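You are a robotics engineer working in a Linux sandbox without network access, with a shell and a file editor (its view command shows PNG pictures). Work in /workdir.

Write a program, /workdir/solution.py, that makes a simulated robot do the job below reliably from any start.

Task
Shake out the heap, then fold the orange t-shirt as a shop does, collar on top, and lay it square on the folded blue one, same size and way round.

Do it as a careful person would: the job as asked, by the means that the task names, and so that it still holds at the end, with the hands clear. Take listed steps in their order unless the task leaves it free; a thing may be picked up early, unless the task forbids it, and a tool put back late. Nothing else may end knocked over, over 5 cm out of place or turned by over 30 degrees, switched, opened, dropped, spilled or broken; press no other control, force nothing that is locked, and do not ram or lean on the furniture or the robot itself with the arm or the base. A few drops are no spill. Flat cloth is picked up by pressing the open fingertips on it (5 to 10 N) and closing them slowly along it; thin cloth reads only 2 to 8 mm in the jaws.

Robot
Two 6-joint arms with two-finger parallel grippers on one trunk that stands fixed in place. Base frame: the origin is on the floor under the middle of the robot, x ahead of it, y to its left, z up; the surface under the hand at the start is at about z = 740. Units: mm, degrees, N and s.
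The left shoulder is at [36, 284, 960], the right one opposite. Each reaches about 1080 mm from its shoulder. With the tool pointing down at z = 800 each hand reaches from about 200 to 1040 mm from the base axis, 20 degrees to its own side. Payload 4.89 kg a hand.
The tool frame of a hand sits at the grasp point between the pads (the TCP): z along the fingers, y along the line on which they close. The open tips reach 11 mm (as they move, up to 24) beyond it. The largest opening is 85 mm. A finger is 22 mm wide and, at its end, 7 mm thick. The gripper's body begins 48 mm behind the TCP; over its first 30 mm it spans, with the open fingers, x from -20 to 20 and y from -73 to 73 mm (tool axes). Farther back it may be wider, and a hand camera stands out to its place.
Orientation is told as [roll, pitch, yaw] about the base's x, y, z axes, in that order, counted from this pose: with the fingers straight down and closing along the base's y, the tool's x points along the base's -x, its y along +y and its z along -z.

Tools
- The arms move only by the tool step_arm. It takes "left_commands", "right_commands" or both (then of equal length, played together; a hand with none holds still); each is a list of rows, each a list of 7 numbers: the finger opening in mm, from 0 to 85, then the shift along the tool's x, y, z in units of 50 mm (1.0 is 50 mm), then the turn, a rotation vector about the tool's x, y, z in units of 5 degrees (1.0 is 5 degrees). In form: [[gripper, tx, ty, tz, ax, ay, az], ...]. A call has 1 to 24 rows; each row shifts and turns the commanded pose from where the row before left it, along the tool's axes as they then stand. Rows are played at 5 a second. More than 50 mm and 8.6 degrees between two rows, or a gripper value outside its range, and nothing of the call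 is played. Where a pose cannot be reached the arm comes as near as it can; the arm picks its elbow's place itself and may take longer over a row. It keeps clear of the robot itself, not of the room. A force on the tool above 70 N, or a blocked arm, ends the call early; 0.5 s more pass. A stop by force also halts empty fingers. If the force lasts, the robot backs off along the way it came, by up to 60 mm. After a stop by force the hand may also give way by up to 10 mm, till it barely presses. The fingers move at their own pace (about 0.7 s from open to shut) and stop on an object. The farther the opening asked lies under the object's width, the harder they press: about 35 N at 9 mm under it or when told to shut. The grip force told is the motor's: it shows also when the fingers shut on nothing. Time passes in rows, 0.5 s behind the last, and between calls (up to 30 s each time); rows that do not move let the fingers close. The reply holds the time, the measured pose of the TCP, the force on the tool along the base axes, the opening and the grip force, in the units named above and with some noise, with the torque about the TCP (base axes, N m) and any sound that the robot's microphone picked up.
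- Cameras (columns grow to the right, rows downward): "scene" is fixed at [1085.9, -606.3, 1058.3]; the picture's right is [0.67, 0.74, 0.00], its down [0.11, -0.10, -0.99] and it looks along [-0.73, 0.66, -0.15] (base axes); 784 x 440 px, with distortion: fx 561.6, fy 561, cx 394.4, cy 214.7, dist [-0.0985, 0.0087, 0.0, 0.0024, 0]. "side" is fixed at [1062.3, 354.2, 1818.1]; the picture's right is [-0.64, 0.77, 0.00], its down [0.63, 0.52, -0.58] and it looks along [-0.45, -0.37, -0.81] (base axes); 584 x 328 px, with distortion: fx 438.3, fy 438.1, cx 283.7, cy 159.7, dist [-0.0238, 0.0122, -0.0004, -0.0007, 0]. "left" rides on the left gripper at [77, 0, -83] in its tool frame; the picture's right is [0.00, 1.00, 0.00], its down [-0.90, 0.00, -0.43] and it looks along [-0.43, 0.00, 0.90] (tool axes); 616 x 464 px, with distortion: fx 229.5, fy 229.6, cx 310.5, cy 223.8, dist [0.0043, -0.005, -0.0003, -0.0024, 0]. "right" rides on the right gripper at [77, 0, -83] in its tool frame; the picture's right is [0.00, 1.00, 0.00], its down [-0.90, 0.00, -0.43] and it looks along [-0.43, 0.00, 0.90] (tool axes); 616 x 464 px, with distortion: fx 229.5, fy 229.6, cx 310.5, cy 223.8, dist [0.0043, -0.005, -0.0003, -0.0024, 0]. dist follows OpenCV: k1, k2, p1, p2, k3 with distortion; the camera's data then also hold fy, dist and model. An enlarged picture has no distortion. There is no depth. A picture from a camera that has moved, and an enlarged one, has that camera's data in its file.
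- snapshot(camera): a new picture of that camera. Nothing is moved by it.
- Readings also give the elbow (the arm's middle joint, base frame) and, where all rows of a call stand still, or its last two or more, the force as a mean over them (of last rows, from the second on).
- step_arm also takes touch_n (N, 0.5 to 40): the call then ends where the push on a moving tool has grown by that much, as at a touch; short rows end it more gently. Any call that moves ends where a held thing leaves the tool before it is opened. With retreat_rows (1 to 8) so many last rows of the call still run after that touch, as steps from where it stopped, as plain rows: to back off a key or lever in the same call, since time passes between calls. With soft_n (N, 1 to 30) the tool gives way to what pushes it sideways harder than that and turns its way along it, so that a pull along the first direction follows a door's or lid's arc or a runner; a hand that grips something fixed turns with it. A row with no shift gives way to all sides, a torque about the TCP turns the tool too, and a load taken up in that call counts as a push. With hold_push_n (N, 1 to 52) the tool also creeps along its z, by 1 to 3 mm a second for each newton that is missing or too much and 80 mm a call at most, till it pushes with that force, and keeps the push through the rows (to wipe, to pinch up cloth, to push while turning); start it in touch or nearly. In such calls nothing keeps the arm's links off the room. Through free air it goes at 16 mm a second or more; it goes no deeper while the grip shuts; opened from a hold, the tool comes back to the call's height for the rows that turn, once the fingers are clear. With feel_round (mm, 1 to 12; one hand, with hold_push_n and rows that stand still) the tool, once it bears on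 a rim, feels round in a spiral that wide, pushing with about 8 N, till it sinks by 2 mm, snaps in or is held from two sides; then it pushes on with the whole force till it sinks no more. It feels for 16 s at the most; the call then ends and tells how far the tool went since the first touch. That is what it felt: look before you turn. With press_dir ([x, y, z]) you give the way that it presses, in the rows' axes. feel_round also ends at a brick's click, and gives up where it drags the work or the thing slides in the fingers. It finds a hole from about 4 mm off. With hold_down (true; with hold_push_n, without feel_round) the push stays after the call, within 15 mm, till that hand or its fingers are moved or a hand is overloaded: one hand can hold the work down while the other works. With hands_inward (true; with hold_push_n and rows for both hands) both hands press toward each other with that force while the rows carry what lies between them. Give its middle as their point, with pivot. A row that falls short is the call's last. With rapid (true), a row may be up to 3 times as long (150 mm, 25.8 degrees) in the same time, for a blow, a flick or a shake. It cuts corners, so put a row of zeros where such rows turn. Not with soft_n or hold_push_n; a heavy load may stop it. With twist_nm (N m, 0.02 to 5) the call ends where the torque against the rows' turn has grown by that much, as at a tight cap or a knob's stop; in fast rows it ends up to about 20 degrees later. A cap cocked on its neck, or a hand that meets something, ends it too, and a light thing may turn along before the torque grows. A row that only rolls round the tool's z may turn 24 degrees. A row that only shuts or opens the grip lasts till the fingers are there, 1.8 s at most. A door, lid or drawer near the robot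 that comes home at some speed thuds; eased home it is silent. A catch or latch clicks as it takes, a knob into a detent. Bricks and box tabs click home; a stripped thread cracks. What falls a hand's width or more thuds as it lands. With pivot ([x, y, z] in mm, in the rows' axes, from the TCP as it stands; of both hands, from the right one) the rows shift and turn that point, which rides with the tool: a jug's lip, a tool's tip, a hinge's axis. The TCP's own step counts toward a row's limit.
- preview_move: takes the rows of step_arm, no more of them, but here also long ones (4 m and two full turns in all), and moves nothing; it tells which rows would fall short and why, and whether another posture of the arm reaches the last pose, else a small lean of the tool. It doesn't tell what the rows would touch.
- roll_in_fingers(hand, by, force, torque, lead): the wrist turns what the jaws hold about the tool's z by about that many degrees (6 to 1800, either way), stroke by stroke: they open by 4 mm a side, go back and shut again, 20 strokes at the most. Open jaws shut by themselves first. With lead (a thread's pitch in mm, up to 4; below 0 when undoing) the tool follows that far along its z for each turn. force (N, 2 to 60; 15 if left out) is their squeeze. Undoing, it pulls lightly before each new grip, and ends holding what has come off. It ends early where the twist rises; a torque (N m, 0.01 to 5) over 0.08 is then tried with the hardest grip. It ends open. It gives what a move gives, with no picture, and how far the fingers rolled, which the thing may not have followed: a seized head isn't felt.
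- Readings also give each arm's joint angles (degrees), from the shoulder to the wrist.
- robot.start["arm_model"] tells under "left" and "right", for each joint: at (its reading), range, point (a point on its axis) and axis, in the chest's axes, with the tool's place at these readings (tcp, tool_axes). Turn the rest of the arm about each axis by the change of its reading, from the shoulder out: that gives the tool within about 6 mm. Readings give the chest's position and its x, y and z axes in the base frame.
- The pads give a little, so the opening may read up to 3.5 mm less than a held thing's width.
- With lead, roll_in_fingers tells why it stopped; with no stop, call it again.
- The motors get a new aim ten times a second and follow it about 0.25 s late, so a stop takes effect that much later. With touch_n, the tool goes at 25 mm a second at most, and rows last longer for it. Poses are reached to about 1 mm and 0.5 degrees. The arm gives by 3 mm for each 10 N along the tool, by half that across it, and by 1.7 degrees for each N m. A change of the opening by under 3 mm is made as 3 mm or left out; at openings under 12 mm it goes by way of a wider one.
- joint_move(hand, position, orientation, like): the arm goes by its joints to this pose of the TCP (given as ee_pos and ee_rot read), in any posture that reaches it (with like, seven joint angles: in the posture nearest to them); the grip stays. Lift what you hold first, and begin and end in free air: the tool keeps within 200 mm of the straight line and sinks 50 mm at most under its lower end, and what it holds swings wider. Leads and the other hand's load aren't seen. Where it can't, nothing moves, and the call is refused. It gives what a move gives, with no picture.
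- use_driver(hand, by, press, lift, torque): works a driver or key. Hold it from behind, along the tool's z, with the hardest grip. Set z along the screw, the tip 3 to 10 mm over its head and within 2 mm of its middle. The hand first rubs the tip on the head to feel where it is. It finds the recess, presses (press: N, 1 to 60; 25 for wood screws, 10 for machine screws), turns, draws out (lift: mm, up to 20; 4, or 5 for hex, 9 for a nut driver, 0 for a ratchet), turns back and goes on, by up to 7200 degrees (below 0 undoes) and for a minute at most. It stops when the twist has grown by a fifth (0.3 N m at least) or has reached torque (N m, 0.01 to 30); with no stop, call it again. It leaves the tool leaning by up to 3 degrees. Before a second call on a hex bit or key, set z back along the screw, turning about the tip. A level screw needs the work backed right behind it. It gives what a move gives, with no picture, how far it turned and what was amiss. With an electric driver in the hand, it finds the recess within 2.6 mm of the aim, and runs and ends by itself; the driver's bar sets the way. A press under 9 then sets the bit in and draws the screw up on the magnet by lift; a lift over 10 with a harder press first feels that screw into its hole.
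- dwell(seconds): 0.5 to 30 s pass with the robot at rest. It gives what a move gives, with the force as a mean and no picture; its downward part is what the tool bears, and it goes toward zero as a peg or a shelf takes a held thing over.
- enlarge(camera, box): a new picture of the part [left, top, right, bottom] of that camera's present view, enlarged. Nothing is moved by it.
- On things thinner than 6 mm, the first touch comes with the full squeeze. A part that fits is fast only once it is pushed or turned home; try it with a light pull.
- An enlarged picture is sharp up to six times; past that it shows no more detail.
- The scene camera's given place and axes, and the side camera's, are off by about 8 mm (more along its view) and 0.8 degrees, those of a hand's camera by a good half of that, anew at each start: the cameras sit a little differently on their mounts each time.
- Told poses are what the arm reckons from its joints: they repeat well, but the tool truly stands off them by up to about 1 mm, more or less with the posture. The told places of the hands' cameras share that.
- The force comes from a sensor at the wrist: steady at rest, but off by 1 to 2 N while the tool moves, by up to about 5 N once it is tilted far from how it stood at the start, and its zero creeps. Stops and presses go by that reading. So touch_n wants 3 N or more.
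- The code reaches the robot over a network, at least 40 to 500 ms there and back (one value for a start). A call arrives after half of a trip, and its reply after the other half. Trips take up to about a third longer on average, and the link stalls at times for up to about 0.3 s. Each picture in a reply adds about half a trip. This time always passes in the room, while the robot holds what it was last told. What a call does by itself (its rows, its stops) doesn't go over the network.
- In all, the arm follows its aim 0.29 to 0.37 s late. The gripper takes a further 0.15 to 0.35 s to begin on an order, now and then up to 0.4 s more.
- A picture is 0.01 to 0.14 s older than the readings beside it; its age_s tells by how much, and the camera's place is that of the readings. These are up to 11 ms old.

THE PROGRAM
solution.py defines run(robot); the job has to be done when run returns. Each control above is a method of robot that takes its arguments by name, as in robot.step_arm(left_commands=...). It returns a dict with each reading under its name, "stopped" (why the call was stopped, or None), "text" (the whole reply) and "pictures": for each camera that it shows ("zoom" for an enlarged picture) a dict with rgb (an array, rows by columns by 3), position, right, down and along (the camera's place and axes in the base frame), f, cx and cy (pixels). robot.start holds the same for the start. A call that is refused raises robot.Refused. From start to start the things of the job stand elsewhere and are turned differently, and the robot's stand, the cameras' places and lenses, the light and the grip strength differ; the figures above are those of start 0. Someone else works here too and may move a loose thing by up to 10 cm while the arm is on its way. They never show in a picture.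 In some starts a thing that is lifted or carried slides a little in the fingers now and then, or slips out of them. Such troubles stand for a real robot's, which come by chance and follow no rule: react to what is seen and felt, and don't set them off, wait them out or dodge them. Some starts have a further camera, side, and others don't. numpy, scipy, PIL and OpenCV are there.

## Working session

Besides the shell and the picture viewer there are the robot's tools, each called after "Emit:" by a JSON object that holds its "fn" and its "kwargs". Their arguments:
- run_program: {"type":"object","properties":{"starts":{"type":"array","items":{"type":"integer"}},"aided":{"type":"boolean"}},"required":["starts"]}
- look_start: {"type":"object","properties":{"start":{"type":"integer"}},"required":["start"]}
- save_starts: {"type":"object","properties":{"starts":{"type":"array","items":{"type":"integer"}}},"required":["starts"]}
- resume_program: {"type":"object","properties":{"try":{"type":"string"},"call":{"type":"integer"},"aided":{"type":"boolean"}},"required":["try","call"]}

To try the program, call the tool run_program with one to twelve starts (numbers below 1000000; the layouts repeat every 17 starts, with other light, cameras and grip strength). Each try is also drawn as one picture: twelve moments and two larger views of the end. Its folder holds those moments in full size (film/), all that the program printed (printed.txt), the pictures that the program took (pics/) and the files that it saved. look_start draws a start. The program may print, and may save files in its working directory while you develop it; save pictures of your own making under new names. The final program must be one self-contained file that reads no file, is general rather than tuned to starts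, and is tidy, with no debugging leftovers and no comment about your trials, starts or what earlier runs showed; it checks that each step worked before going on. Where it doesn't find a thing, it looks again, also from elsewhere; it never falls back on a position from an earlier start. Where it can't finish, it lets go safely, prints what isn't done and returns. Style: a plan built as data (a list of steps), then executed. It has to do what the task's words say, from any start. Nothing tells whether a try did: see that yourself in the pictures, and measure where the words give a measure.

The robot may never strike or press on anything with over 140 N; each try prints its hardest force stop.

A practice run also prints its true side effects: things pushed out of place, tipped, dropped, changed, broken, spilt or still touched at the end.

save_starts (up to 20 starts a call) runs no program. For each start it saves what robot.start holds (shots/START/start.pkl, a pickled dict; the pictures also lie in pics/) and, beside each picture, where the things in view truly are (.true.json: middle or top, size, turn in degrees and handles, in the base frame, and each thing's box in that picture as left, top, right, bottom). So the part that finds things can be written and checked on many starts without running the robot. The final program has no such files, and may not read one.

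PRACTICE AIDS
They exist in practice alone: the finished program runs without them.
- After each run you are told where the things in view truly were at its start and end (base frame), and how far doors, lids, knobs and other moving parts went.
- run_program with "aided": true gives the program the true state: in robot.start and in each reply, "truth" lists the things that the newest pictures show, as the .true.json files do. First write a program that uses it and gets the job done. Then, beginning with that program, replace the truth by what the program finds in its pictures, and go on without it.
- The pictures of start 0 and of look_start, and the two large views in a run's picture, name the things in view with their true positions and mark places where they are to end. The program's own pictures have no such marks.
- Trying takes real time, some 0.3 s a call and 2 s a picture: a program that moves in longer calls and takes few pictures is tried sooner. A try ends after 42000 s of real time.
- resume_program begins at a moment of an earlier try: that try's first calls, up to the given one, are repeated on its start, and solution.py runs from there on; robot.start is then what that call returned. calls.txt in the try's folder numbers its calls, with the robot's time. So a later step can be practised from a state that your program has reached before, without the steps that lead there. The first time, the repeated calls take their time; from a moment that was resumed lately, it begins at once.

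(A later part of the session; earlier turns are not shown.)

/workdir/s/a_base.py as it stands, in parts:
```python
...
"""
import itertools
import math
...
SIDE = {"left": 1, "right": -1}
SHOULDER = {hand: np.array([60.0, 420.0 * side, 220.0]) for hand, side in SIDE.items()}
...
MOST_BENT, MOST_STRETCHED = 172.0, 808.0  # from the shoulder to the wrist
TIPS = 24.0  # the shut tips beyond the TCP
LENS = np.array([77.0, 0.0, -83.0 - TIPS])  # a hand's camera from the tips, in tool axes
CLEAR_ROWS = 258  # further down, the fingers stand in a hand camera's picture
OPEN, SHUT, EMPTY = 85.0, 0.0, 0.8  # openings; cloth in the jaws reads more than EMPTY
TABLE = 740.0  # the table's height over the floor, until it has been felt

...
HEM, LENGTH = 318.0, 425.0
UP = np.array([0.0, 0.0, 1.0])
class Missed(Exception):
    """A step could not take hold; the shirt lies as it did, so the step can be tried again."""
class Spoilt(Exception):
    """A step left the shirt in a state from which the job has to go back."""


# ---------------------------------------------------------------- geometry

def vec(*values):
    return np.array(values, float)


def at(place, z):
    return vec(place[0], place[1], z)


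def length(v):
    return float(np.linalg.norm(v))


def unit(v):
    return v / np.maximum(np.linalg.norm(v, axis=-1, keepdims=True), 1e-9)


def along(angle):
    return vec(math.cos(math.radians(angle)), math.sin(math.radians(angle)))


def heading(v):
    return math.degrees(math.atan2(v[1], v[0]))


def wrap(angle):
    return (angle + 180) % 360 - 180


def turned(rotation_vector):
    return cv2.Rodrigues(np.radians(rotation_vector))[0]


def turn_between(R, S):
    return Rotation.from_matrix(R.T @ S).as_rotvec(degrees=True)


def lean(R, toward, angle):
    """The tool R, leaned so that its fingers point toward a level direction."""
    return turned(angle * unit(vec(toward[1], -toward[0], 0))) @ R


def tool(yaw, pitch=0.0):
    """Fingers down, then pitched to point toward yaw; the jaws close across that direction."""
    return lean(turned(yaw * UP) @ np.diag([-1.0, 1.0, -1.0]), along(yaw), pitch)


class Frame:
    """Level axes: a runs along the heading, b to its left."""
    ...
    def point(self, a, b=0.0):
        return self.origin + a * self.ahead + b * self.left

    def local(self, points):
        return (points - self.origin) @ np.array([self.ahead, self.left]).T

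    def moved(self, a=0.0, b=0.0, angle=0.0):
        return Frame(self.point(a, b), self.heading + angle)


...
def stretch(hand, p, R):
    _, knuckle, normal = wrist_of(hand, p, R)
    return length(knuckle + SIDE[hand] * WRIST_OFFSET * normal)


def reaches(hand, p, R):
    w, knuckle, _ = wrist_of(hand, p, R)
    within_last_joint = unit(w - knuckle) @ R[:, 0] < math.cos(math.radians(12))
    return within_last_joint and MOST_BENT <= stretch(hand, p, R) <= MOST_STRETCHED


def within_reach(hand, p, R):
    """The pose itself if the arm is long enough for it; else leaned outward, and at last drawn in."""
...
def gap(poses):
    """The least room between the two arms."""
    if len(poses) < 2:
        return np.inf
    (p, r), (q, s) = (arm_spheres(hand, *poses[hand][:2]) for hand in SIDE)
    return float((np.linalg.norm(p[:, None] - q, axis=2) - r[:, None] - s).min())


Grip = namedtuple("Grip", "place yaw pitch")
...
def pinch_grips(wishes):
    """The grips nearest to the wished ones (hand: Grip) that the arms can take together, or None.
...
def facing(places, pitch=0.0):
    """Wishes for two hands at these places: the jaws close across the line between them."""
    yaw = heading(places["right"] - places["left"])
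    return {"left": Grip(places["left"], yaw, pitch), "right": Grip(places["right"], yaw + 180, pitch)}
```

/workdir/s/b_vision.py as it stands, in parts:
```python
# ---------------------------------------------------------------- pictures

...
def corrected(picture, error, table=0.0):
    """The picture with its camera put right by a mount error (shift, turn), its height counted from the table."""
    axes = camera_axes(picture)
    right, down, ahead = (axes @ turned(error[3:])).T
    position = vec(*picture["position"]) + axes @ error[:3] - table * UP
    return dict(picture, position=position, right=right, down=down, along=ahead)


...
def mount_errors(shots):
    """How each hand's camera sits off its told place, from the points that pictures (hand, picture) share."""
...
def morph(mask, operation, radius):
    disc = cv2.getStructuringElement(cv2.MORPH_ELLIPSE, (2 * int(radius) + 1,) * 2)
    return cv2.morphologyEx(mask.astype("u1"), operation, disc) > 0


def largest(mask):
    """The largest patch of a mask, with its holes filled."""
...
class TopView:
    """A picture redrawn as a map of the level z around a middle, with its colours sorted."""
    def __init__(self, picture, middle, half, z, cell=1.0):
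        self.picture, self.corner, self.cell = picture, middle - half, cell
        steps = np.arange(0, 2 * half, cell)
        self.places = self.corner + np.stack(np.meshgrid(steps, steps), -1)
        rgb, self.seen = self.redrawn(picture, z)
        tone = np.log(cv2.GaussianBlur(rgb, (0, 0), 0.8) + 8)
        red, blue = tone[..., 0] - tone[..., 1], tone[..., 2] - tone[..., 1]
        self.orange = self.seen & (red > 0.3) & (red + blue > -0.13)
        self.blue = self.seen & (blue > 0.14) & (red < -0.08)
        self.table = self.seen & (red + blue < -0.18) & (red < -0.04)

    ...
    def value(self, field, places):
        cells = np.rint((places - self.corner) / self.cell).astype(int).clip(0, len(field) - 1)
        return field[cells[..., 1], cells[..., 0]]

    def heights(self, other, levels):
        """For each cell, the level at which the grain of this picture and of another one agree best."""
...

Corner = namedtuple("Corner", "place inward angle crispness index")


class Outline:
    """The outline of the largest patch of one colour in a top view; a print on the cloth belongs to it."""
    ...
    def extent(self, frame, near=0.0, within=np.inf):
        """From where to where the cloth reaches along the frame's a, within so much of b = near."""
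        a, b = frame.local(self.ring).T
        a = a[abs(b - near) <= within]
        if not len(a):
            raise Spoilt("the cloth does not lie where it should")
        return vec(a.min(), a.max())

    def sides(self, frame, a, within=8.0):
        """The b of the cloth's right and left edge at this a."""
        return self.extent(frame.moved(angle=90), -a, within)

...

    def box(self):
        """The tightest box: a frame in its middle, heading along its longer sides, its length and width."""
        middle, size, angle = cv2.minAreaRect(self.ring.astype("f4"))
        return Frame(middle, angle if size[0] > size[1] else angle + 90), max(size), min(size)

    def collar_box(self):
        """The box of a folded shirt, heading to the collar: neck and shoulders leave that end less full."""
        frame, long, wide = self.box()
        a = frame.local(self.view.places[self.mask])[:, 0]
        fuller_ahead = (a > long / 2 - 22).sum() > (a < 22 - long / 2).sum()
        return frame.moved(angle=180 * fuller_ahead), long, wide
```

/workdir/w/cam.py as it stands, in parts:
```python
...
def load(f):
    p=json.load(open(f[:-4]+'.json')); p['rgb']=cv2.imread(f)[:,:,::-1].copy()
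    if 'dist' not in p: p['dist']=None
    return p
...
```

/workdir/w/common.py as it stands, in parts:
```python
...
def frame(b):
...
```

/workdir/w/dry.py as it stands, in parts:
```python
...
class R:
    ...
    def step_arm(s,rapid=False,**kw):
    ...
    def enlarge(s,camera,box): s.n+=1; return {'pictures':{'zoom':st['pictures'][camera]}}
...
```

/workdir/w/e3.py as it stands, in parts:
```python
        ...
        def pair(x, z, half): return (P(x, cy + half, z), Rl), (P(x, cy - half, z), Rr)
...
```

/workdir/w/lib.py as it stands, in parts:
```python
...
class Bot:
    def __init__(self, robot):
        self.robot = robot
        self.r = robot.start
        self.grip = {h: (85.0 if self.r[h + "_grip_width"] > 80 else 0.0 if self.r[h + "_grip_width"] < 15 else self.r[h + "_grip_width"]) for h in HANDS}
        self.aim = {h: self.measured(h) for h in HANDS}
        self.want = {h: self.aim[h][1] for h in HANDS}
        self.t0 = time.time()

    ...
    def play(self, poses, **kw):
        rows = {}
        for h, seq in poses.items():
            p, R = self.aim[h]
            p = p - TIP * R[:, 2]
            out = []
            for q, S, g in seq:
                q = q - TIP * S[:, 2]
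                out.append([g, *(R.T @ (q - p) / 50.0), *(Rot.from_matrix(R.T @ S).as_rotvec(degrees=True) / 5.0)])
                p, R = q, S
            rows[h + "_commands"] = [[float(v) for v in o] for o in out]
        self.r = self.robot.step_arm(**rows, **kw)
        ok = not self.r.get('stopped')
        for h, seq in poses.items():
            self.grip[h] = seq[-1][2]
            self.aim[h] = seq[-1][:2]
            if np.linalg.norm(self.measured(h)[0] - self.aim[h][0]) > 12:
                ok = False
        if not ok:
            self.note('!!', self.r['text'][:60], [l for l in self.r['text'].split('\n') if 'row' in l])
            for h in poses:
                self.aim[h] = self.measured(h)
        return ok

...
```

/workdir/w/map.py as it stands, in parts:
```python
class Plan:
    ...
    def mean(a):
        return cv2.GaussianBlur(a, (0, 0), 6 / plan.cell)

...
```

```bash
cd /workdir; cat > s/c_arms.py <<'E'
# ---------------------------------------------------------------- the arms

# A point on a hand's way; what is None stays as it was. The stride is the way made in one row.
Way = namedtuple("Way", "place R opening stride", defaults=(None, None, None, SLOW))
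REST = {}


def parked(hand):
    return Way(vec(420, 600 * SIDE[hand], 420), tool(0), OPEN, FAST)


def abreast(frame, z, half, opening=None, stride=SLOW, pitches=(0, 0)):
    """The hands to both sides of a frame's origin, their jaws closing along its heading."""
    return {hand: Way(at(frame.point(0, side * half), z), tool(frame.heading - 90 * side, pitch), opening, stride)
            for (hand, side), pitch in zip(SIDE.items(), pitches)}


def close_abreast(frame, z, half, wished=(0, 0), most=64):
    """The pitches nearest to the wished ones with which two hands close together reach and keep clear."""
    def poses(pitches):
        return abreast(frame, z, half, pitches=pitches)

    def within(hand):
        misfit = {pitch: abs(np.clip(s, MOST_BENT, MOST_STRETCHED - 4) - s) for pitch in range(-20, most + 1, 2)
                  for s in [stretch(hand, *poses((pitch, pitch))[hand][:2])]}
        return [pitch for pitch in misfit if misfit[pitch] == min(misfit.values())]

    options = sorted(itertools.product(*map(within, SIDE)), key=lambda pitches: length(vec(*pitches) - wished))
    return next((pitches for pitches in options if gap(poses(pitches)) > 32), max(options, key=sum))


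def tip_setback(opening):
    """How far the open finger tips stand behind the place where they shut."""
    return 57.0 - math.sqrt(57.0 ** 2 - (opening / 2 - 6) ** 2)


class Arms:
    def __init__(self, robot):
        self.robot, self.reading, self.table = robot, robot.start, TABLE
        self.holding = set()
        self.aim = {hand: Way(*self.pose(hand), OPEN) for hand in SIDE}
        self.wished = {hand: self.aim[hand].R for hand in SIDE}

    def pose(self, hand):
        turn = Rotation.from_euler("xyz", self.reading[hand + "_ee_rot"], degrees=True)
        R = turn.as_matrix() @ tool(0)
        return vec(*self.reading[hand + "_ee_pos"]) + TIPS * R[:, 2] - self.table * UP, R

    def take_bearings(self):
        self.aim = {hand: Way(*self.pose(hand), self.aim[hand].opening) for hand in SIDE}

    def place(self, hand):
        return self.aim[hand].place

    def rows(self, start, end):
        """One row of step_arm, from one way point to the next."""
        shift = end.place - TIPS * end.R[:, 2] - start.place + TIPS * start.R[:, 2]
        return [float(v) for v in (end.opening, *(shift @ start.R / 50), *(turn_between(start.R, end.R) / 5))]

    def leg(self, begin, start, end, stride, rapid):
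        """The way points from start to end, so close together that each makes a row."""
        def between(hand, share):
            (p, R, _, _), (q, S, opening, _) = start[hand], end[hand]
            return Way(*within_reach(hand, p + share * (q - p), R @ turned(share * turn_between(R, S))), opening)

        def short(row):
            return length(row[1:4]) * 50 <= stride and length(row[4:]) * 5 <= (25 if rapid else 8.4)

        fewest = max(length(end[hand].place - start[hand].place) for hand in SIDE) // stride
        for count in range(max(int(fewest), 1), 80):
            points = [{hand: between(hand, k / count) for hand in SIDE} for k in range(1, count + 1)]
            if all(short(self.rows(a[hand], b[hand])) for a, b in zip([begin] + points, points) for hand in SIDE):
                return points
        raise Spoilt("the arms have no smooth way there")

    def move(self, *stations, **options):
        """Pass the stations (hand: Way) in turn. True if a touch that was asked for ended the move."""
        rapid = any(way.stride > SLOW for station in stations for way in station.values())
        points, now = [self.aim], {hand: self.aim[hand]._replace(R=self.wished[hand]) for hand in SIDE}
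        for station in stations:
            then = {hand: Way(*(old if new is None else new for old, new in zip(now[hand], station.get(hand, Way()))))
                    for hand in SIDE}
            stride = min((way.stride for way in station.values()), default=SLOW)
            points += self.leg(points[-1], now, then, stride, rapid)
            now = then
        self.wished = {hand: now[hand].R for hand in SIDE}
        for first in range(0, len(points) - 1, 24):
            if self.play(points[first:first + 25], rapid=rapid, **options):
                return True
        return False

    def play(self, points, **options):
        commands = {hand + "_commands": [self.rows(a[hand], b[hand]) for a, b in zip(points, points[1:])]
                    for hand in SIDE}
        self.reading = self.robot.step_arm(**commands, **options)
        self.aim, stopped = points[-1], self.reading["stopped"]
        lost = {hand for hand in self.holding if self.reading[hand + "_grip_width"] < EMPTY}
        off = max(length(self.pose(hand)[0] - self.place(hand)) for hand in SIDE)
        if stopped or off > 15:
            self.take_bearings()
            self.wished = {hand: self.aim[hand].R for hand in SIDE}
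        if lost:
            self.holding -= lost
            raise Slipped("the cloth slipped out of the fingers")
        if stopped and "touch_n" in options:
            return True
        if stopped or off > 15:
            raise Spoilt(f"the arms did not get there ({stopped or 'out of reach'})")
        return False

    def lift(self, z):
        return {hand: Way(at(self.place(hand), max(self.place(hand)[2], z)), stride=FAST) for hand in SIDE}

    def feel(self, hand, grip, opening, start):
        """Lower a hand until it touches, and tell the height of what it touched."""
        R, setback = tool(grip.yaw, grip.pitch), tip_setback(opening)
        self.move({hand: Way(at(grip.place, start), R, opening, FAST)})
        if not self.move({hand: Way(at(grip.place, -45), stride=6)}, touch_n=6):
            raise Missed("the fingers found nothing to touch")
        felt = self.pose(hand)[0][2] + setback - 11 * abs(R[2, 0])
        self.move({hand: Way(at(grip.place, felt + 45))})
        return felt

    def hover(self, grips, opening):
        over = {hand: Way(at(g.place, 150), tool(g.yaw, g.pitch), opening, FAST) for hand, g in grips.items()}
        self.move(self.lift(170), {hand: over.get(hand) or parked(hand) for hand in SIDE}, REST)
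        self.take_bearings()

    def pinch(self, grips, opening, floor):
        """From over the grips, press the open finger tips on the cloth and shut them along the level floor."""
        def station(z, jaws, stride=SLOW):
            return {hand: Way(at(g.place, floor + z + 8 * abs(tool(g.yaw, g.pitch)[2, 0])), None, jaws, stride)
                    for hand, g in grips.items()}

        self.move(station(45, opening, 60), station(11, opening), station(-tip_setback(opening), opening),
                  station(0, SHUT), REST)
        if any(self.reading[hand + "_grip_width"] < EMPTY for hand in grips):
            self.move(station(0, opening), station(60, opening))
            raise Missed("the fingers shut on nothing")
        self.holding = set(grips)

    def release(self, *stations):
        self.holding = set()
        self.move(*stations)


# ---------------------------------------------------------------- the hands' cameras

SURVEY_POSES = [((480, 230, 490), -75, 0), ((400, 300, 410), 50, 0), ((560, 220, 510), 0, -8)]
SURVEY_SHIFTS = [(0, -60, 0), (90, 110, 0), (60, -220, 0)]


def view_pose(hand, middle, height):
    """The pose in which a hand's camera has a place in the middle of its clear rows, as steeply as it can."""
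    yaw = heading(middle - SHOULDER[hand][:2])
    for back in range(0, 600, 15):
        R = tool(yaw, math.degrees(math.atan2(back, height)) - 7.5)
        p = at(middle - back * along(yaw), height) - R @ LENS
        if stretch(hand, p, R) <= MOST_STRETCHED - 18:
            break
    return p, R


class Eyes:
    def __init__(self, robot, arms):
        self.robot, self.arms = robot, arms
        self.errors, self.shots, self.surveys = None, [], 0

    def right(self, hand, picture):
        return corrected(picture, self.errors[hand], self.arms.table)

    def snapshot(self, hand):
        return dict(self.robot.snapshot(camera=hand)["pictures"][hand], clear_rows=CLEAR_ROWS)

    def glance(self, hand, middle, half, z):
        """What a hand's camera shows of a place from where it is."""
        return TopView(self.right(hand, self.snapshot(hand)), middle, half, z)

    def survey(self):
        """Take pictures of the whole table, each time from somewhere else."""
        shift, self.shots = SURVEY_SHIFTS[self.surveys % len(SURVEY_SHIFTS)], []
        self.surveys += 1
        for place, yaw, pitch in SURVEY_POSES:
            self.arms.move(self.arms.lift(170), {hand: Way(vec(1, side, 1) * place + shift, tool(side * yaw, pitch),
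                                                           OPEN, FAST) for hand, side in SIDE.items()}, REST)
            self.shots += [(hand, self.snapshot(hand)) for hand in SIDE]
        if self.errors is None:
            self.errors = mount_errors([(hand, self.robot.start["pictures"][hand]) for hand in SIDE] + self.shots)

    def maps(self, z):
        return [TopView(self.right(*shot), vec(700, -50), 850, z, cell=5.0) for shot in self.shots]

    def pictures(self, middle, height, count=1):
        """Enlarged pictures of a place, the last one from right above and any others from beside that."""
        hand = min(SIDE, key=lambda hand: abs(length(middle - SHOULDER[hand][:2]) - 520))
        p, R = view_pose(hand, middle, height)
        taken = []
        for beside in range(count - 1, -1, -1):
            way = Way(p + beside * 0.2 * height * R[:, 1], R, OPEN, FAST)
            self.arms.move(self.arms.lift(170), {other: way if other == hand else parked(other) for other in SIDE}, REST)
            zoom = self.robot.enlarge(camera=hand, box=[136, 0, 480, CLEAR_ROWS])["pictures"]["zoom"]
            taken.append(self.right(hand, zoom))
        return taken

    def find(self, colour, z):
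        """Where the survey shows the largest patch of a colour on the table."""
        maps = self.maps(z)
        patch = largest(morph(mostly(maps, colour) & table_top(self.maps(0)), cv2.MORPH_OPEN, 2))
        if not patch.any():
            raise Missed(f"no {colour} shirt is in view")
        return maps[0].places[patch].mean(0)

    def outline(self, colour, middle, height, z, measure=False):
        """The outline of a colour near a place, drawn at level z or, with measure, at the level that it lies on."""
        for attempt in range(4):
            pictures = self.pictures(middle, height, 1 + measure)
            view = TopView(pictures[-1], middle, 0.6 * height, z)
            try:
                outline = Outline(view, getattr(view, colour))
            except Missed:
                self.survey()
                middle = self.find(colour, z)
                continue
            if outline.whole or attempt == 3:
                break
            middle, height = outline.middle, min(height + 90, 700)
        else:
            raise Missed(f"no {colour} shirt is in view")
        if measure:
            coarse = TopView(pictures[-1], outline.middle, 130, z, cell=1.5)
            levels = coarse.heights(pictures[0], np.arange(-10.0, 130, 2))
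            view = TopView(pictures[-1], middle, 0.6 * height, np.median(levels[getattr(coarse, colour)]))
            outline = Outline(view, getattr(view, colour))
        return outline

E
python - <<'E'
import re
p='/workdir/s/a_base.py'; s=open(p).read()
s=s.replace('''TABLE = 740.0''','''SLOW, FAST = 48.0, 140.0  # a hand's way in one row
TABLE = 740.0''')
s=s.replace('''has to go back."""
''','''has to go back."""


class Slipped(Spoilt):
    """A hand has lost the cloth."""
''')
open(p,'w').write(s)
p='/workdir/s/b_vision.py'; s=open(p).read()
s=s.replace('''self.picture, self.corner, self.cell = picture, middle - half, cell''','''self.picture, self.corner, self.z, self.cell = picture, middle - half, z, cell''')
s=s.replace('''Corner = namedtuple''','''def mostly(views, colour):
    return sum(getattr(view, colour) * 2 - view.seen for view in views) > 0


def table_top(views):
    top = largest(morph(mostly(views, "table"), cv2.MORPH_OPEN, 2)).astype("u1")
    if not top.any():
        raise Missed("the table is not in view")
    return cv2.fillConvexPoly(top, cv2.convexHull(cv2.findNonZero(top)), 1) > 0


def room(view, mask):
    """For each cell, how far it lies within the mask."""
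    return view.cell * cv2.distanceTransform(np.pad(mask, 1).astype("u1"), cv2.DIST_L2, 5)[1:-1, 1:-1]


Corner = namedtuple''')
open(p,'w').write(s)
E
```

```text
(no output)
```

```bash
cd /workdir; python - <<'E'
p='/workdir/s/b_vision.py'; s=open(p).read()
old=s[s.index('    def box(self):'):s.index('    def collar_box')]
new='''    def box(self, near=None):
        """The tightest box, headed near a heading or else along its longer sides."""
        middle, size, angle = cv2.minAreaRect(self.ring.astype("f4"))
        quarter = int(size[1] > size[0]) if near is None else round(wrap(near - angle) / 90)
        return Box(Frame(middle, angle + 90 * quarter), size[quarter % 2], size[1 - quarter % 2])

'''
s=s.replace(old,new)
old=s[s.index('    def collar_box'):]
new='''    def collar_box(self):
        """The box of a folded shirt, headed to the collar: neck and shoulders leave that end less full."""
        frame, long, wide = self.box()
        a = frame.local(self.view.places[self.mask])[:, 0]
        fuller_ahead = (a > long / 2 - 22).sum() > (a < 22 - long / 2).sum()
        return Box(frame.moved(angle=180 * fuller_ahead), long, wide)

    def lies_as_in(self, view):
        """Whether a later view of a part of the shirt shows its edges in the same places."""
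        before = self.view.value(self.mask, view.places)
        gone = morph(before, cv2.MORPH_ERODE, 10) & view.table
        come = ~morph(before, cv2.MORPH_DILATE, 10) & view.orange
        return (gone | come).sum() * view.cell ** 2 < 250

'''
s=s.replace(old,new)
s=s.replace('''Corner = namedtuple("Corner", "place inward angle crispness index")
''','''Corner = namedtuple("Corner", "place inward angle crispness index")
Box = namedtuple("Box", "frame long wide")
''')
open(p,'w').write(s)
E
cat > s/d_job.py <<'E'
# ---------------------------------------------------------------- where to work

# In the work frame, whose a runs from the collar to the hem: the room that the shirt takes, and places
# (a, b) of the left and the right hand with their height and the stretch that is still easy there.
FOOTPRINT = np.array([(a, side * b) for side in (1, -1) for a, b in
                      [(212, 0), (212, 165), (0, 200), (-90, 250), (-170, 215), (-220, 60)]], float)
STATIONS = [((110, 205), (110, -205), 330, 840), ((-170, 205), (-170, -205), 12, 840),
            ((-180, 140), (-180, -140), 340, 840), ((200, 140), (200, -140), 0, 790),
            ((180, 145), (-105, 220), 0, 760), ((180, -145), (-105, -220), 0, 760),
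            ((195, 75), (195, -75), 0, 760), ((-160, 75), (-160, -75), 20, 840)]


def awkwardness(frame):
    total = 0.0
    for left, right, z, easy in STATIONS:
        grips = facing({"left": frame.point(*left), "right": frame.point(*right)})
        for hand, grip in grips.items():
            s = stretch(hand, at(grip.place, z), tool(grip.yaw))
            total += max(s - easy, 0) ** 2 / 100 + max(300 - s, 0) ** 2 / 100
    return total


def beside(box, places):
    """How far places lie outside a box; below 0 they are inside."""
    return (abs(box.frame.local(places)) - vec(box.long, box.wide) / 2).max(-1)


def work_frame(view, free):
    """The frame in which the spread shirt has room (free: a map of that) and both hands reach all of it."""
    options = []
    for origin in view.places[::4, ::4][free[::4, ::4] > 150]:
        for angle in range(35, 80, 10):
            frame = Frame(origin, angle)
            margin = view.value(free, origin + FOOTPRINT @ np.array([frame.ahead, frame.left])).min()
            if margin > 5 and origin[0] < 800:
                options.append((max(40 - margin, 0) ** 2 / 10 + abs(angle - 48) / 5 + awkwardness(frame), frame))
    if not options:
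        raise Missed("the table has no room for the shirt")
    return min(options, key=lambda option: option[0])[1]


class Job:
    """The robot and what it knows of the scene."""

    def __init__(self, robot):
        self.arms = Arms(robot)
        self.eyes = Eyes(robot, self.arms)
        self.map = self.on_table = None  # a top view, and how far each cell of it lies from the table's edge
        self.pile = self.pile_top = None  # the blue shirt's box and height
        self.work = self.axis = None  # frames: the work place, and the hem of the spread shirt
        self.sought = self.seen = None  # where and how to look for the shirt, and its outline if that is up to date
        self.misses = self.spreads = 0

    def expect(self, middle, height=640, z=3):
        self.sought, self.seen = (middle, height, z), None

    def shirt(self):
        if self.seen is None:
            self.seen = self.eyes.outline("orange", *self.sought)
        return self.seen

    def measure_pile(self, middle):
        blue = self.eyes.outline("blue", middle, 440, 50, measure=True)
        box = blue.collar_box()
        if not (blue.whole and blue.area > 0.85 * box.long * box.wide and 0.6 < box.wide / box.long < 0.95):
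            raise Missed("the blue shirt does not show as a whole")
        self.pile, self.pile_top = box, blue.view.z

    def take(self, grips, opening, floor=-1.0):
        """Pinch the shirt if it still lies as it was seen; after a miss, wider and a little harder."""
        if grips is None:
            raise Spoilt("the hands cannot reach the cloth")
        shirt, self.seen = self.seen, None
        opening += 6 * self.misses
        self.arms.hover(grips, opening)
        for hand, grip in grips.items():
            if self.misses < 2 and not shirt.lies_as_in(self.eyes.glance(hand, grip.place, 60, shirt.view.z)):
                raise Missed("the shirt has been moved")
        self.arms.pinch(grips, opening, floor - self.misses)

    def let_go(self):
        """Trail what a hand still holds out over the work place, and leave both hands open above the table."""
        arms, self.seen = self.arms, None
        hand = min(arms.holding, default=None)
        arms.holding &= {hand}
        arms.move({other: Way(opening=40) for other in SIDE if other != hand}, REST)
        if hand is not None:
            self.expect(self.work.origin)
            R = tool(self.work.heading - 90 * SIDE[hand])

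            def way(a, z, stride=SLOW):
                return {hand: Way(at(self.work.point(a, 30 * SIDE[hand]), z), R, stride=stride)}

            arms.move(arms.lift(430), {other: parked(other) for other in SIDE if other != hand})
            arms.move(way(150, 460, 80), *(way(150, z, FAST) for z in SHAKE))
            arms.move(way(-60, 170), way(-200, 15))
            arms.release({hand: Way(opening=45)})
        arms.move(arms.lift(170))


# ---------------------------------------------------------------- ways of moving cloth

SHAKE = (450, 340, 340, 450, 450, 340, 340, 430)
PARCEL_HALF = 63.0  # half the distance between the hands on the folded shirt


def swing(begin, end, heights):
    """Frames with their heights on the way from one frame to another, turning by little each time."""
    turn = wrap(end.heading - begin.heading)
    for share in np.linspace(0, 1, int(abs(turn) // 35) + 2)[1:]:
        yield (Frame(begin.origin + share * (end.origin - begin.origin), begin.heading + share * turn),
               np.interp(share, (0, 1), heights))


def held_line(arms):
    """The frame between the two hands, and half their distance."""
    left, right = (arms.place(hand)[:2] for hand in SIDE)
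    return Frame((left + right) / 2, heading(right - left) + 90), length(right - left) / 2


def lay_down(job, frame, half, way, opening):
    """Lay the hanging shirt out along a way of points (a, z), and leave it."""
    job.expect(job.work.origin)
    job.arms.move(*(abreast(frame.moved(a), z, half) for a, z in way))
    job.arms.release(both(Way(opening=opening)), abreast(frame.moved(way[-1][0]), 65, half + 8))


def fold_over(arms, landings, bow, roll, opening):
    """Carry the pinched edge in an arc to its landings (hand: place), and stroke it flat with open fingers."""
    starts = {hand: (arms.place(hand)[:2], arms.wished[hand]) for hand in landings}

    def station(share, beyond=0.0, up=0.0, tilt=1.0, jaws=None):
        ways = {}
        for hand, (start, R) in starts.items():
            way, turn = landings[hand][:2] - start, math.pi * share
            place = start + way * (1 - math.cos(turn)) / 2 + beyond * unit(way)
            z = bow * length(way) / 2 * math.sin(turn) + share * landings[hand][2] + up
            ways[hand] = Way(at(place, z), lean(R, -way, tilt * roll * max(share - 0.3, 0) / 0.7), jaws)
        return ways

    try:
        arms.move(*(station(share) for share in np.linspace(0, 1, 8)[1:]))
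    except Slipped:
        arms.move(station(1, up=25), station(1))
    arms.release(station(1, jaws=opening), station(1, 15, -2, 1 / 3), station(1, 42, -3, 1 / 3), station(1, 42, 60, 1 / 3))


def side_places(job, side):
    """Where (a, b) to pinch one side of the spread shirt: near the hem, and where the sleeve stands out most."""
    shirt = job.shirt()
    a, b = job.axis.local(shirt.view.places[shirt.mask]).T
    upper = a < -200
    sleeve = a[upper & (side * b > (side * b)[upper].max() - 20)].mean()
    return {hand: (a, side * ((side * shirt.sides(job.axis, a, 10)).max() - inset))
            for hand, a, inset in (("left", -22, 13), ("right", sleeve, 17))}


def side_grips(job, places):
    yaws = {"left": job.axis.heading + 180, "right": job.axis.heading}
    return pinch_grips({hand: Grip(job.axis.point(*place), yaws[hand], 0) for hand, place in places.items()})


def corner_grips(job):
    """Grips on two corners that lie on the bare table, the crisper and the further apart the better; or None."""
    corners = [(corner.place + 19 * corner.inward, corner.crispness) for corner in job.shirt().corners()]
    corners = [(p, crisp) for p, crisp in corners if beside(job.pile, p) > 35 and job.map.value(job.on_table, p) > 20]
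    pairs = [(p_crisp + q_crisp + length(q - p) / 300, p, q) for (p, p_crisp), (q, q_crisp)
             in itertools.permutations(corners, 2) if length(q - p) > 140 and abs(wrap(heading(q - p) + 80)) <= 90]
    options = (pinch_grips(facing({"left": p, "right": q})) for _, p, q in sorted(pairs, key=lambda pair: -pair[0]))
    return next(filter(None, options), None)


def fetch(job):
    """Pinch the shirt with one hand, wherever that is clear of the pile's rim and of the table's edge."""
    shirt = job.shirt()
    corners = sorted(shirt.corners(), key=lambda corner: -corner.crispness)
    inside = shirt.view.places[::20, ::20][room(shirt.view, shirt.mask)[::20, ::20] > 20]
    for place in [corner.place + 22 * corner.inward for corner in corners] + list(inside):
        if -35 < beside(job.pile, place) < 55 or job.map.value(job.on_table, place) < 25:
            continue
        for hand in sorted(SIDE, key=lambda hand: abs(length(place - SHOULDER[hand][:2]) - 520)):
            grips = pinch_grips({hand: Grip(place, heading(place - SHOULDER[hand][:2]), 0)})
            if grips:
                job.seen = None
                job.arms.hover(grips, 45)
                job.arms.pinch(grips, 45, job.arms.feel(hand, grips[hand], 45, 140) - 4)
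                return
    raise Missed("no hand reaches the shirt")


def parcel_way(frame, z, wished):
    """A station for the hands on the folded shirt; both give way where one of them does not reach."""
    pitches = close_abreast(frame, z, PARCEL_HALF, wished)
    ways = abreast(frame, z, PARCEL_HALF, pitches=pitches)
    shift = sum(within_reach(hand, way.place, way.R)[0] - way.place for hand, way in ways.items())
    return abreast(Frame(frame.origin + shift[:2], frame.heading), z, PARCEL_HALF, pitches=pitches)


def parcel_grips(frame, wished):
    pitches = close_abreast(frame, 0, PARCEL_HALF, wished, most=34)
    return pinch_grips({hand: Grip(frame.point(0, side * PARCEL_HALF), frame.heading - 90 * side, pitch)
                        for (hand, side), pitch in zip(SIDE.items(), pitches)})


def follow_pile(job):
    """From where the hands are, see whether the pile has been moved, and take its new place if so."""
    views = [job.eyes.glance(hand, job.pile.frame.origin, 280, job.pile_top) for hand in SIDE]
    try:
        box = Outline(views[0], views[0].blue | views[1].blue).box(job.pile.frame.heading)
    except Missed:
        return
    whole = abs(box.long - job.pile.long) < 12 and abs(box.wide - job.pile.wide) < 12
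    if whole and misplacement(box, job.pile) > 15:
        job.pile = job.pile._replace(frame=box.frame)


def misplacement(box, pile):
    """How far the edges of a box lie off those of the pile, at the worst corner."""
    return max(abs(pile.frame.local(box.frame.point(a * box.long / 2, b * box.wide / 2))
                   - vec(a * pile.long, b * pile.wide) / 2).max() for a in (1, -1) for b in (1, -1))


def carry_to_pile(job, edge, to_collar, floor, long):
    """Pinch the folded shirt at its fold (edge), hang it collar down and lay it out over the pile.

    The collar lies ahead of that frame (to_collar 1) or behind it (-1)."""
    arms, end = job.arms, 18 - long / 2
    pitches = close_abreast(job.pile.frame.moved(end), job.pile_top, PARCEL_HALF, (6, 16), most=34)
    job.take(parcel_grips(edge, pitches), 50, floor + 3)
    job.expect(job.pile.frame.origin, 450, job.pile_top + 12)
    lifting = [(edge.moved(to_collar * a), floor + z) for a, z in ((40, 110), (130, 210), (150, 270))]
    beyond = job.pile.frame.moved(job.pile.long / 2 + 45)
    crossing = swing(lifting[-1][0], beyond, (job.pile_top + 245,) * 2)
    arms.move(*(parcel_way(frame, z, pitches) for frame, z in [*lifting, *crossing]))
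    follow_pile(job)

    def station(a, z):
        return parcel_way(job.pile.frame.moved(a), job.pile_top + z, pitches)

    arms.move(station(job.pile.long / 2 + 45, 185), station(end + 115, 140), station(end + 38, 60), station(end, 13))
    arms.release(both(Way(opening=36)), station(end - 18, 27), station(end - 18, 100))


# ---------------------------------------------------------------- the steps

def look_round(job):
    """Find the table, the pile, the heap and a place to work."""
    arms, eyes = job.arms, job.eyes
    eyes.survey()
    maps = eyes.maps(0)
    bare = maps[0].places[room(maps[0], mostly(maps, "table")) > 80]
    spot = min(bare, key=lambda place: length(place - SHOULDER["right"][:2] - 520 * along(20)), default=None)
    if spot is None:
        raise Missed("no bare part of the table is in view")
    arms.hover({"right": Grip(spot, 0, 0)}, 30)
    arms.table += arms.feel("right", Grip(spot, 0, 0), 30, 45)
    arms.take_bearings()

    job.measure_pile(eyes.find("blue", 50))
    maps = eyes.maps(0)
    top = table_top(maps)
    job.map, job.on_table = maps[0], room(maps[0], top)
    things = morph(~np.any([view.table | view.orange for view in maps], 0), cv2.MORPH_OPEN, 2)
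    job.work = work_frame(job.map, np.minimum(room(job.map, top & ~things), beside(job.pile, job.map.places) - 35))
    job.expect(eyes.find("orange", 10), 420)


def shake_out(job):
    """Lift the shirt by two corners, draw it taut, shake it and lay it out so that its hem shows."""
    arms, grips = job.arms, corner_grips(job)
    if grips is None:
        fetch(job)
        job.let_go()
        grips = corner_grips(job)
    job.take(grips, 30)
    job.expect(job.work.origin)
    line, half = held_line(arms)
    aloft = job.work.moved(60)
    arms.move(abreast(line, 80, half, stride=80), *(abreast(*way, half, stride=80) for way in swing(line, aloft, (80, 400))))
    arms.move(abreast(aloft, 400, 240, stride=10), touch_n=3.5)
    half = held_line(arms)[1] - 10
    arms.move(*(abreast(aloft, z, half, stride=FAST) for z in SHAKE))
    by_the_cuffs = half > 0.58 * HEM
    way = [(110, 330), (-70, 120), (-170, 12)] if by_the_cuffs else [(-230, 430), (90, 100), (200, 6)]
    lay_down(job, job.work, half, way, 45)
    if job.shirt().hem() is None:
        raise Spoilt("the hem does not show yet")


def lies_flat(shirt):
    if shirt.hem() is None:
        return False
    axis = shirt.hem()[0]
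    body = [abs(shirt.sides(axis, a)) for a in (-25, -100, -180)]
    sleeves = shirt.extent(axis.moved(angle=90)) * (-1, 1)
    return (abs(shirt.extent(axis)[0] + LENGTH) < 22 and abs(np.array(body) - HEM / 2).max() < 15
            and sleeves.min() > 0.6 * HEM and abs(shirt.sides(axis, 50 - LENGTH)).min() > 0.36 * HEM)


def spread(job):
    """Lift the shirt by the corners of its hem and draw it out flat over the work place."""
    hem = job.shirt().hem()
    if hem is None:
        raise Spoilt("the hem does not show")
    edge = hem[0].moved(-12, angle=180 * (abs(hem[0].heading) > 100))
    places = {hand: edge.point(0, side * (hem[1] / 2 - 18)) for hand, side in SIDE.items()}
    job.take(pinch_grips(facing(places)), 28)
    half, aloft = HEM / 2 - 20, job.work.moved(-220 if job.spreads else -175)
    z = 430 if job.spreads else 335
    job.spreads += 1
    job.expect(job.work.origin)
    job.arms.move(*(abreast(*way, half) for way in swing(edge, aloft, (60, z))))
    lay_down(job, job.work, half, [(90, 100), (200, 4)], 30)
    if not lies_flat(job.shirt()):
        raise Missed("the shirt does not lie flat")
    job.axis = job.shirt().hem()[0]


def lay_face_down(job):
    """If the print shows, turn the shirt over like a page and spread it again."""
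    if job.shirt().print_area < 1200:
        return
    job.take(side_grips(job, side_places(job, -1)), 28)
    line, half = held_line(job.arms)
    lay_down(job, line, half, [(-70, 200), (-50, 440), (-270, 130), (-360, 8)], 30)
    raise Spoilt("the shirt lay face up and has been turned over")


def fold_side(job, side):
    """Fold one side in with its sleeve; what stays outside is pinched again."""
    def fold_line(a):
        """How far out the fold belongs. The hem's end is made narrower, as it will spread under the rest."""
        width = job.pile.wide + np.interp(a, (-300, -20), (-6, -14))
        return width / 2 if side < 0 else job.shirt().sides(job.axis, a, 20)[0] + width + 3

    for rounds_left in (2, 1, 0):
        shirt = job.shirt()
        if abs(shirt.extent(job.axis) - (-LENGTH, 15)).max() > 28:
            raise Spoilt("the shirt has shifted")
        places = {hand: (a, b) for hand, (a, b) in side_places(job, side).items() if side * b > fold_line(a) + 14}
        if not (places and rounds_left):
            break
        landings = {hand: at(job.axis.point(a, 2 * side * (fold_line(a) + 5) - b), 14 if hand == "left" else 20 + 4 * side)
                    for hand, (a, b) in places.items()}
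        job.take(side_grips(job, places), 28)
        fold_over(job.arms, landings, bow=0.9, roll=30, opening=22)
    worst = max(abs((side * shirt.sides(job.axis, a)).max() - fold_line(a)) for a in range(-25, -350, -40))
    if worst > 20:
        raise Spoilt(f"the fold lies {worst:.0f} mm off")


def misfit(job, box, slack=0.0):
    return max(abs(box.long + slack - job.pile.long), abs(box.wide + slack / 2 - job.pile.wide))


def fold_hem(job):
    """Fold the hem up to the shoulders."""
    shirt = job.shirt()
    strip, long, _ = shirt.box(job.axis.heading)
    if abs(long - LENGTH - 15) > 35:
        raise Spoilt("the shirt does not lie as a strip")
    fold = job.pile.long - 10 - long / 2
    end = np.mean([shirt.extent(strip, side * PARCEL_HALF, 10)[1] for side in SIDE.values()]) - 12
    grips = parcel_grips(strip.moved(end), (14, 14))
    job.take(grips, 34, 0.0)
    job.expect(strip.point(fold - job.pile.long / 2), 480, 12)
    fold_over(job.arms, {hand: at(grip.place + (2 * (fold - end) + 38) * strip.ahead, 28) for hand, grip in grips.items()},
              bow=0.85, roll=20, opening=24)
    box = job.shirt().box(strip.heading)
    if misfit(job, box, 10) > 22 or job.shirt().area < 0.82 * box.long * box.wide:
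        raise Spoilt(f"the folded shirt measures {box.long:.0f} by {box.wide:.0f} mm")


def stack(job):
    """Turn the folded shirt over onto the pile."""
    shirt = job.shirt()
    job.measure_pile(job.pile.frame.origin)
    box = shirt.box(job.axis.heading)
    carry_to_pile(job, box.frame.moved(shirt.extent(box.frame, 0, 75)[1] - 13), -1, 0.0, box.long)


def square_up(job):
    """See that the shirt lies square on the pile, collar on top; lay it again where it lies off."""
    for rounds_left in (2, 1, 0):
        shirt = job.shirt()
        box = shirt.box(job.pile.frame.heading)
        off = misplacement(box, job.pile)
        bared = shirt.view.blue & ~morph(shirt.mask, cv2.MORPH_DILATE, 30) & (beside(job.pile, shirt.view.places) < 100)
        if misfit(job, box) > 24 or shirt.print_area < 1200 or shirt.area < 0.8 * box.long * box.wide:
            raise Spoilt(f"the shirt lies untidy on the pile, {box.long:.0f} by {box.wide:.0f} mm")
        if off < 22 and bared.sum() < 500:
            print(f"The shirt lies on the pile: {box.long:.0f} by {box.wide:.0f} mm, its edges within {off:.0f} mm.")
            return
        edge = box.frame.moved(shirt.extent(box.frame, 0, 75)[0] + 13)
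        if off < 22 or not rounds_left or max(beside(job.pile, edge.point(0, b)) for b in (-70, 70)) > 0:
            raise Spoilt("the shirt lies off the pile")
        carry_to_pile(job, edge, 1, job.pile_top, box.long - 12)


# A step that misses is tried again; after three misses, or if it spoils the shirt, the job goes back.
Step = namedtuple("Step", "name action arguments back_to")
PLAN = [
    Step("look round", look_round, (), "look round"),
    Step("shake out the heap", shake_out, (), "shake out the heap"),
    Step("spread the shirt", spread, (), "shake out the heap"),
    Step("lay it face down", lay_face_down, (), "spread the shirt"),
    Step("fold in the far side", fold_side, (-1,), "spread the shirt"),
    Step("fold in the near side", fold_side, (1,), "shake out the heap"),
    Step("fold up the hem", fold_hem, (), "shake out the heap"),
    Step("lay it on the pile", stack, (), "shake out the heap"),
    Step("square it up", square_up, (), "shake out the heap"),
]
MOST_SETBACKS = 16


def run(robot):
    job, names = Job(robot), [step.name for step in PLAN]
    troubles = (Missed, Spoilt, robot.Refused)
    index = setbacks = 0
    while index < len(PLAN) and setbacks <= MOST_SETBACKS:
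        step = PLAN[index]
        try:
            step.action(job, *step.arguments)
            index, job.misses = index + 1, 0
        except troubles as trouble:
            print(f"{step.name}: {trouble}")
            setbacks, job.misses = setbacks + 1, job.misses + 1
            if job.misses == 3 or not isinstance(trouble, Missed):
                index, job.misses = names.index(step.back_to), 0
            for _ in range(3):
                with contextlib.suppress(*troubles):
                    job.let_go()
                    break
    with contextlib.suppress(*troubles):
        job.arms.release(both(Way(opening=OPEN)), job.arms.lift(170), {hand: parked(hand) for hand in SIDE})
    if index < len(PLAN):
        print("Not done: " + ", ".join(names[index:]))
E
python - <<'E'
p='/workdir/s/a_base.py'; s=open(p).read()
s=s.replace("import itertools","import contextlib\nimport itertools"); open(p,'w').write(s)
p='/workdir/s/c_arms.py'; s=open(p).read()
s=s.replace('''def parked(hand):''','''def both(way):
    return dict.fromkeys(SIDE, way)


def parked(hand):'''); open(p,'w').write(s)
E
cat > mk.sh <<'E'
#!/bin/bash
# mk.sh [extra files...]
cd /workdir; python - "$@" <<'P'
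import sys
parts=[open(f).read().strip('\n') for f in ['s/a_base.py','s/b_vision.py','s/c_arms.py','s/d_job.py']+sys.argv[1:]]
open('solution.py','w').write('\n\n\n'.join(parts)+'\n')
P
E
chmod +x mk.sh; ./mk.sh; wc solution.py; python -c "import solution"; awk 'length>120' solution.py | wc -l
```

```text
 1100  6584 51199 solution.py
5
```

```bash
cd /workdir; cat > w/dry2.py <<'E'
# kinematic dry run with recorded pictures: dry2.py START...
import sys,pickle,json,glob,os,time
src=open('/workdir/solution.py').read()
def one(s):
    G={}; exec(compile(src,'solution.py','exec'),G); globals().update({k:v for k,v in G.items() if not k.startswith('__')})
    f=[f for f in sorted(glob.glob(f'/workdir/runs/0*_start{s}/survey.pkl'))][-1]; d=pickle.load(open(f,'rb'))
    shots=d if isinstance(d,list) else [(h,d['start']['pictures'][h]) for h in SIDE]+[(h,v[h]) for v in d['views'] for h in SIDE]
    st=pickle.load(open(f'/workdir/shots/{s}/start.pkl','rb')); T={}
    for f in glob.glob(f'/workdir/shots/{s}/pics/*.true.json'):
        for t in json.load(open(f))['things']: T[t['name']]=t
    B=T['folded blue t-shirt']; O=T['orange t-shirt']
    L=[dict(p,position=np.array(p['position'])-740*UP) for p in pickle.load(open('/workdir/runs/010_start3/looks.pkl','rb'))]
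    def moved(p,A,Bf):
        R=turned((Bf.heading-A.heading)*UP); q=dict(p,position=R@(p['position']-at(A.origin,0))+at(Bf.origin,0))
        for k in ('right','down','along'): q[k]=R@np.array(p[k])
        return q
    class R:
        start=st
        class Refused(Exception): pass
        def __init__(s):
            s.r=dict(st); s.t=0; s.n=0; s.q=list(shots[2:]); s.stage=0; s.bad={}
            s.p={h:(np.array(st[h+'_ee_pos']),Rotation.from_euler('xyz',st[h+'_ee_rot'],degrees=True).as_matrix()@tool(0)) for h in SIDE}
        def step_arm(s,rapid=False,touch_n=None,**kw):
            n=len(kw['left_commands']); assert 0<n<=24; stop=None
            for i in range(n):
                for h in s.p:
                    r=np.array(kw[h+'_commands'][i]); p,Q=s.p[h]; k=3 if rapid else 1
                    assert np.linalg.norm(r[1:4])<=k and np.linalg.norm(r[4:])*5<=8.6*k,r
                    s.p[h]=(p+Q@r[1:4]*50,Q@turned(r[4:]*5)); s.r[h+'_grip_width']=max(r[0],3.)
                tp={h:(p+24*Q[:,2]-740*UP,Q) for h,(p,Q) in s.p.items()}
                g=gap(tp); S=[stretch(h,*tp[h]) for h in tp]
                if g<30 or max(S)>812 or min(S)<168 or not all(reaches(h,*tp[h]) or stretch(h,*tp[h])>800 for h in tp): s.bad.setdefault((s.stage,s.n),[]).append((round(g),round(min(S)),round(max(S))))
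                s.t+=.2
                if touch_n==6 and min(tp[h][0][2] for h in tp)<0 or touch_n==3.5 and length(tp['left'][0]-tp['right'][0])>430: stop='touch'; break
            s.t+=.7; s.n+=1
            for h,(p,Q) in s.p.items():
                s.r[h+'_ee_pos']=p.tolist(); s.r[h+'_ee_rot']=Rotation.from_matrix(Q@tool(0)).as_euler('xyz',degrees=True).tolist()
            s.r.update(time_s=round(s.t,1),stopped=stop,text=''); return dict(s.r)
        def snapshot(s,camera):
            s.t+=.3
            if s.q: h,p=s.q.pop(0); assert h==camera; return {'pictures':{camera:p}}
            return {'pictures':{camera:dict(st['pictures'][camera],position=[5000,0,0])}}
        def enlarge(s,camera,box): s.t+=.3; return {'pictures':{'zoom':st['pictures'][camera]}}
    rob=R(); J=[]
    rel=Arms.release
    def release(self,*a): rel(self,*a); rob.stage+=1
    Arms.release=release
    def measure_pile(job,middle):
        if not J: print('  find blue',middle.round(),B['centre'],'table',round(job.arms.table,1),{h:e.round(1).tolist() for h,e in job.eyes.errors.items()})
        J.append(job); pics(job.eyes,middle,440,2); job.pile=Box(Frame(B['centre'],B['yaw']+90),229,189); job.pile_top=50
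    Job.measure_pile=measure_pile
    pics=Eyes.pictures
    oc=np.array(O['own_corners'])[:,:2]
    def pictures(self,middle,height,count=1):
        pics(self,middle,height,count); job=J[0]; i=rob.stage
        if i==0: print('  heap',middle.round(),O['centre'],'work',job.work.origin,job.work.heading,'awk',round(awkwardness(job.work))); return [moved(L[0],Frame((581,33),heading(vec(82,-187))),Frame(oc[3],heading(oc[2]-oc[3])))]
        if i==6: return [moved(L[6],Frame((465,240),-1),job.pile.frame)]
        return [moved(L[i],Frame((590,-140),45),job.work)]
    Eyes.pictures=pictures
    G['MOST_SETBACKS']=1
    t0=time.time(); print(s); G['run'](rob); print('  done',round(rob.t),rob.n,'cpu',round(time.time()-t0),{k:(len(v),min(v)) for k,v in rob.bad.items()})
for s in sys.argv[1:]: one(int(s))
E
python w/dry2.py 3 2>&1 | tail -30
```

```text
3
  find blue [478. 234.] [474.0, 240.0, 779.0] table 737.7 {'left': [-1.6, 2.9, -5.6, 0.3, -0.1, -0.5], 'right': [3.2, 2.5, -0.2, -0.4, 0.8, -0.3]}
  heap [627. -53.] [626.0, -50.0, 772.0] work [ 630. -180.] 75 awk 15
The shirt lies on the pile: 247 by 204 mm, its edges within 17 mm.
  done 116 48 cpu 3 {(0, 12): (1, (27, 742, 769)), (0, 15): (3, (52, 621, 671)), (0, 16): (3, (26, 636, 673)), (1, 17): (1, (-3, 662, 697)), (1, 20): (3, (61, 666, 804)), (1, 21): (1, (75, 659, 779)), (4, 36): (5, (56, 515, 781)), (4, 37): (6, (56, 515, 781)), (5, 38): (1, (56, 561, 792))}
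```

```bash
cd /workdir; python - <<'E'
p='/workdir/s/d_job.py'; s=open(p).read()
old=s[s.index('def awkwardness'):s.index('def beside')]
new='''def awkwardness(frame):
    total = 0.0
    for left, right, z, easy in STATIONS:
        grips = facing({"left": frame.point(*left), "right": frame.point(*right)})
        poses = {hand: (at(grip.place, z), tool(grip.yaw)) for hand, grip in grips.items()}
        stretches = vec(*(stretch(hand, *pose) for hand, pose in poses.items()))
        total += ((stretches - stretches.clip(300, easy)) ** 2).sum() / 100 + max(70 - gap(poses), 0) ** 2 / 40
    return total


'''
s=s.replace(old,new)
s=s.replace('''((195, 75), (195, -75), 0, 760), ((-160, 75), (-160, -75), 20, 840)]''','''((195, 110), (195, -110), 0, 780), ((60, 120), (60, -120), 400, 840)]''')
s=s.replace("abs(angle - 48) / 5","(angle - 45) ** 2 / 30").replace("range(35, 80, 10)","range(25, 80, 10)")
open(p,'w').write(s)
E
./mk.sh; python w/dry2.py 0 2 3 4 5 7 8 10 11 14 15 16 2>&1 | grep -v "lies on" | cut -c1-420
```

```text
0
  find blue [780. 252.] [786.0, 262.0, 779.0] table 737.7 {'left': [-2.6, 3.0, -4.7, -0.4, 0.0, 0.4], 'right': [1.6, -1.7, -2.7, 0.1, 0.2, -0.7]}
  heap [746. -13.] [742.0, -9.0, 772.0] work [ 570. -120.] 55 awk 0
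  done 116 48 cpu 6 {}
2
  find blue [430. 188.] [429.0, 191.0, 779.0] table 737.7 {'left': [-1.1, 3.0, 9.9, -0.2, -0.2, 0.5], 'right': [3.2, 1.5, -1.1, 0.1, 0.1, 0.3]}
  heap [ 624. -129.] [621.0, -122.0, 772.0] work [ 590. -120.] 45 awk 26
  done 115 48 cpu 6 {}
3
  find blue [478. 234.] [474.0, 240.0, 779.0] table 737.7 {'left': [-1.6, 2.9, -5.6, 0.3, -0.1, -0.5], 'right': [3.2, 2.5, -0.2, -0.4, 0.8, -0.3]}
  heap [627. -53.] [626.0, -50.0, 772.0] work [630. -60.] 45 awk 28
  done 114 48 cpu 5 {}
4
  find blue [574. 247.] [581.0, 248.0, 779.0] table 737.7 {'left': [8.2, -2.9, -0.8, -0.3, -0.4, 0.2], 'right': [1.6, 0.5, -7.0, 0.1, -0.0, -0.5]}
  heap [782. -70.] [776.0, -64.0, 772.0] work [ 690. -160.] 75 awk 88
  done 116 48 cpu 4 {(0, 12): (1, (19, 765, 803)), (0, 15): (2, (61, 665, 694)), (0, 16): (3, (36, 681, 697)), (1, 17): (1, (-1, 706, 721)), (1, 20): (2, (65, 718, 806)), (1, 21): (1, (76, 713, 793)), (4, 36): (5, (46, 564, 790)), (4, 37): (6, (46, 564, 790)), (5, 38): (1, (46, 608, 801))}
Traceback (most recent call last):
  File "/workdir/w/dry2.py", line 62, in <module>
    for s in sys.argv[1:]: one(int(s))
                           ~~~^^^^^^^^
  File "/workdir/w/dry2.py", line 11, in one
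    B=T['folded blue t-shirt']; O=T['orange t-shirt']
      ~^^^^^^^^^^^^^^^^^^^^^^^
KeyError: 'folded blue t-shirt'
```

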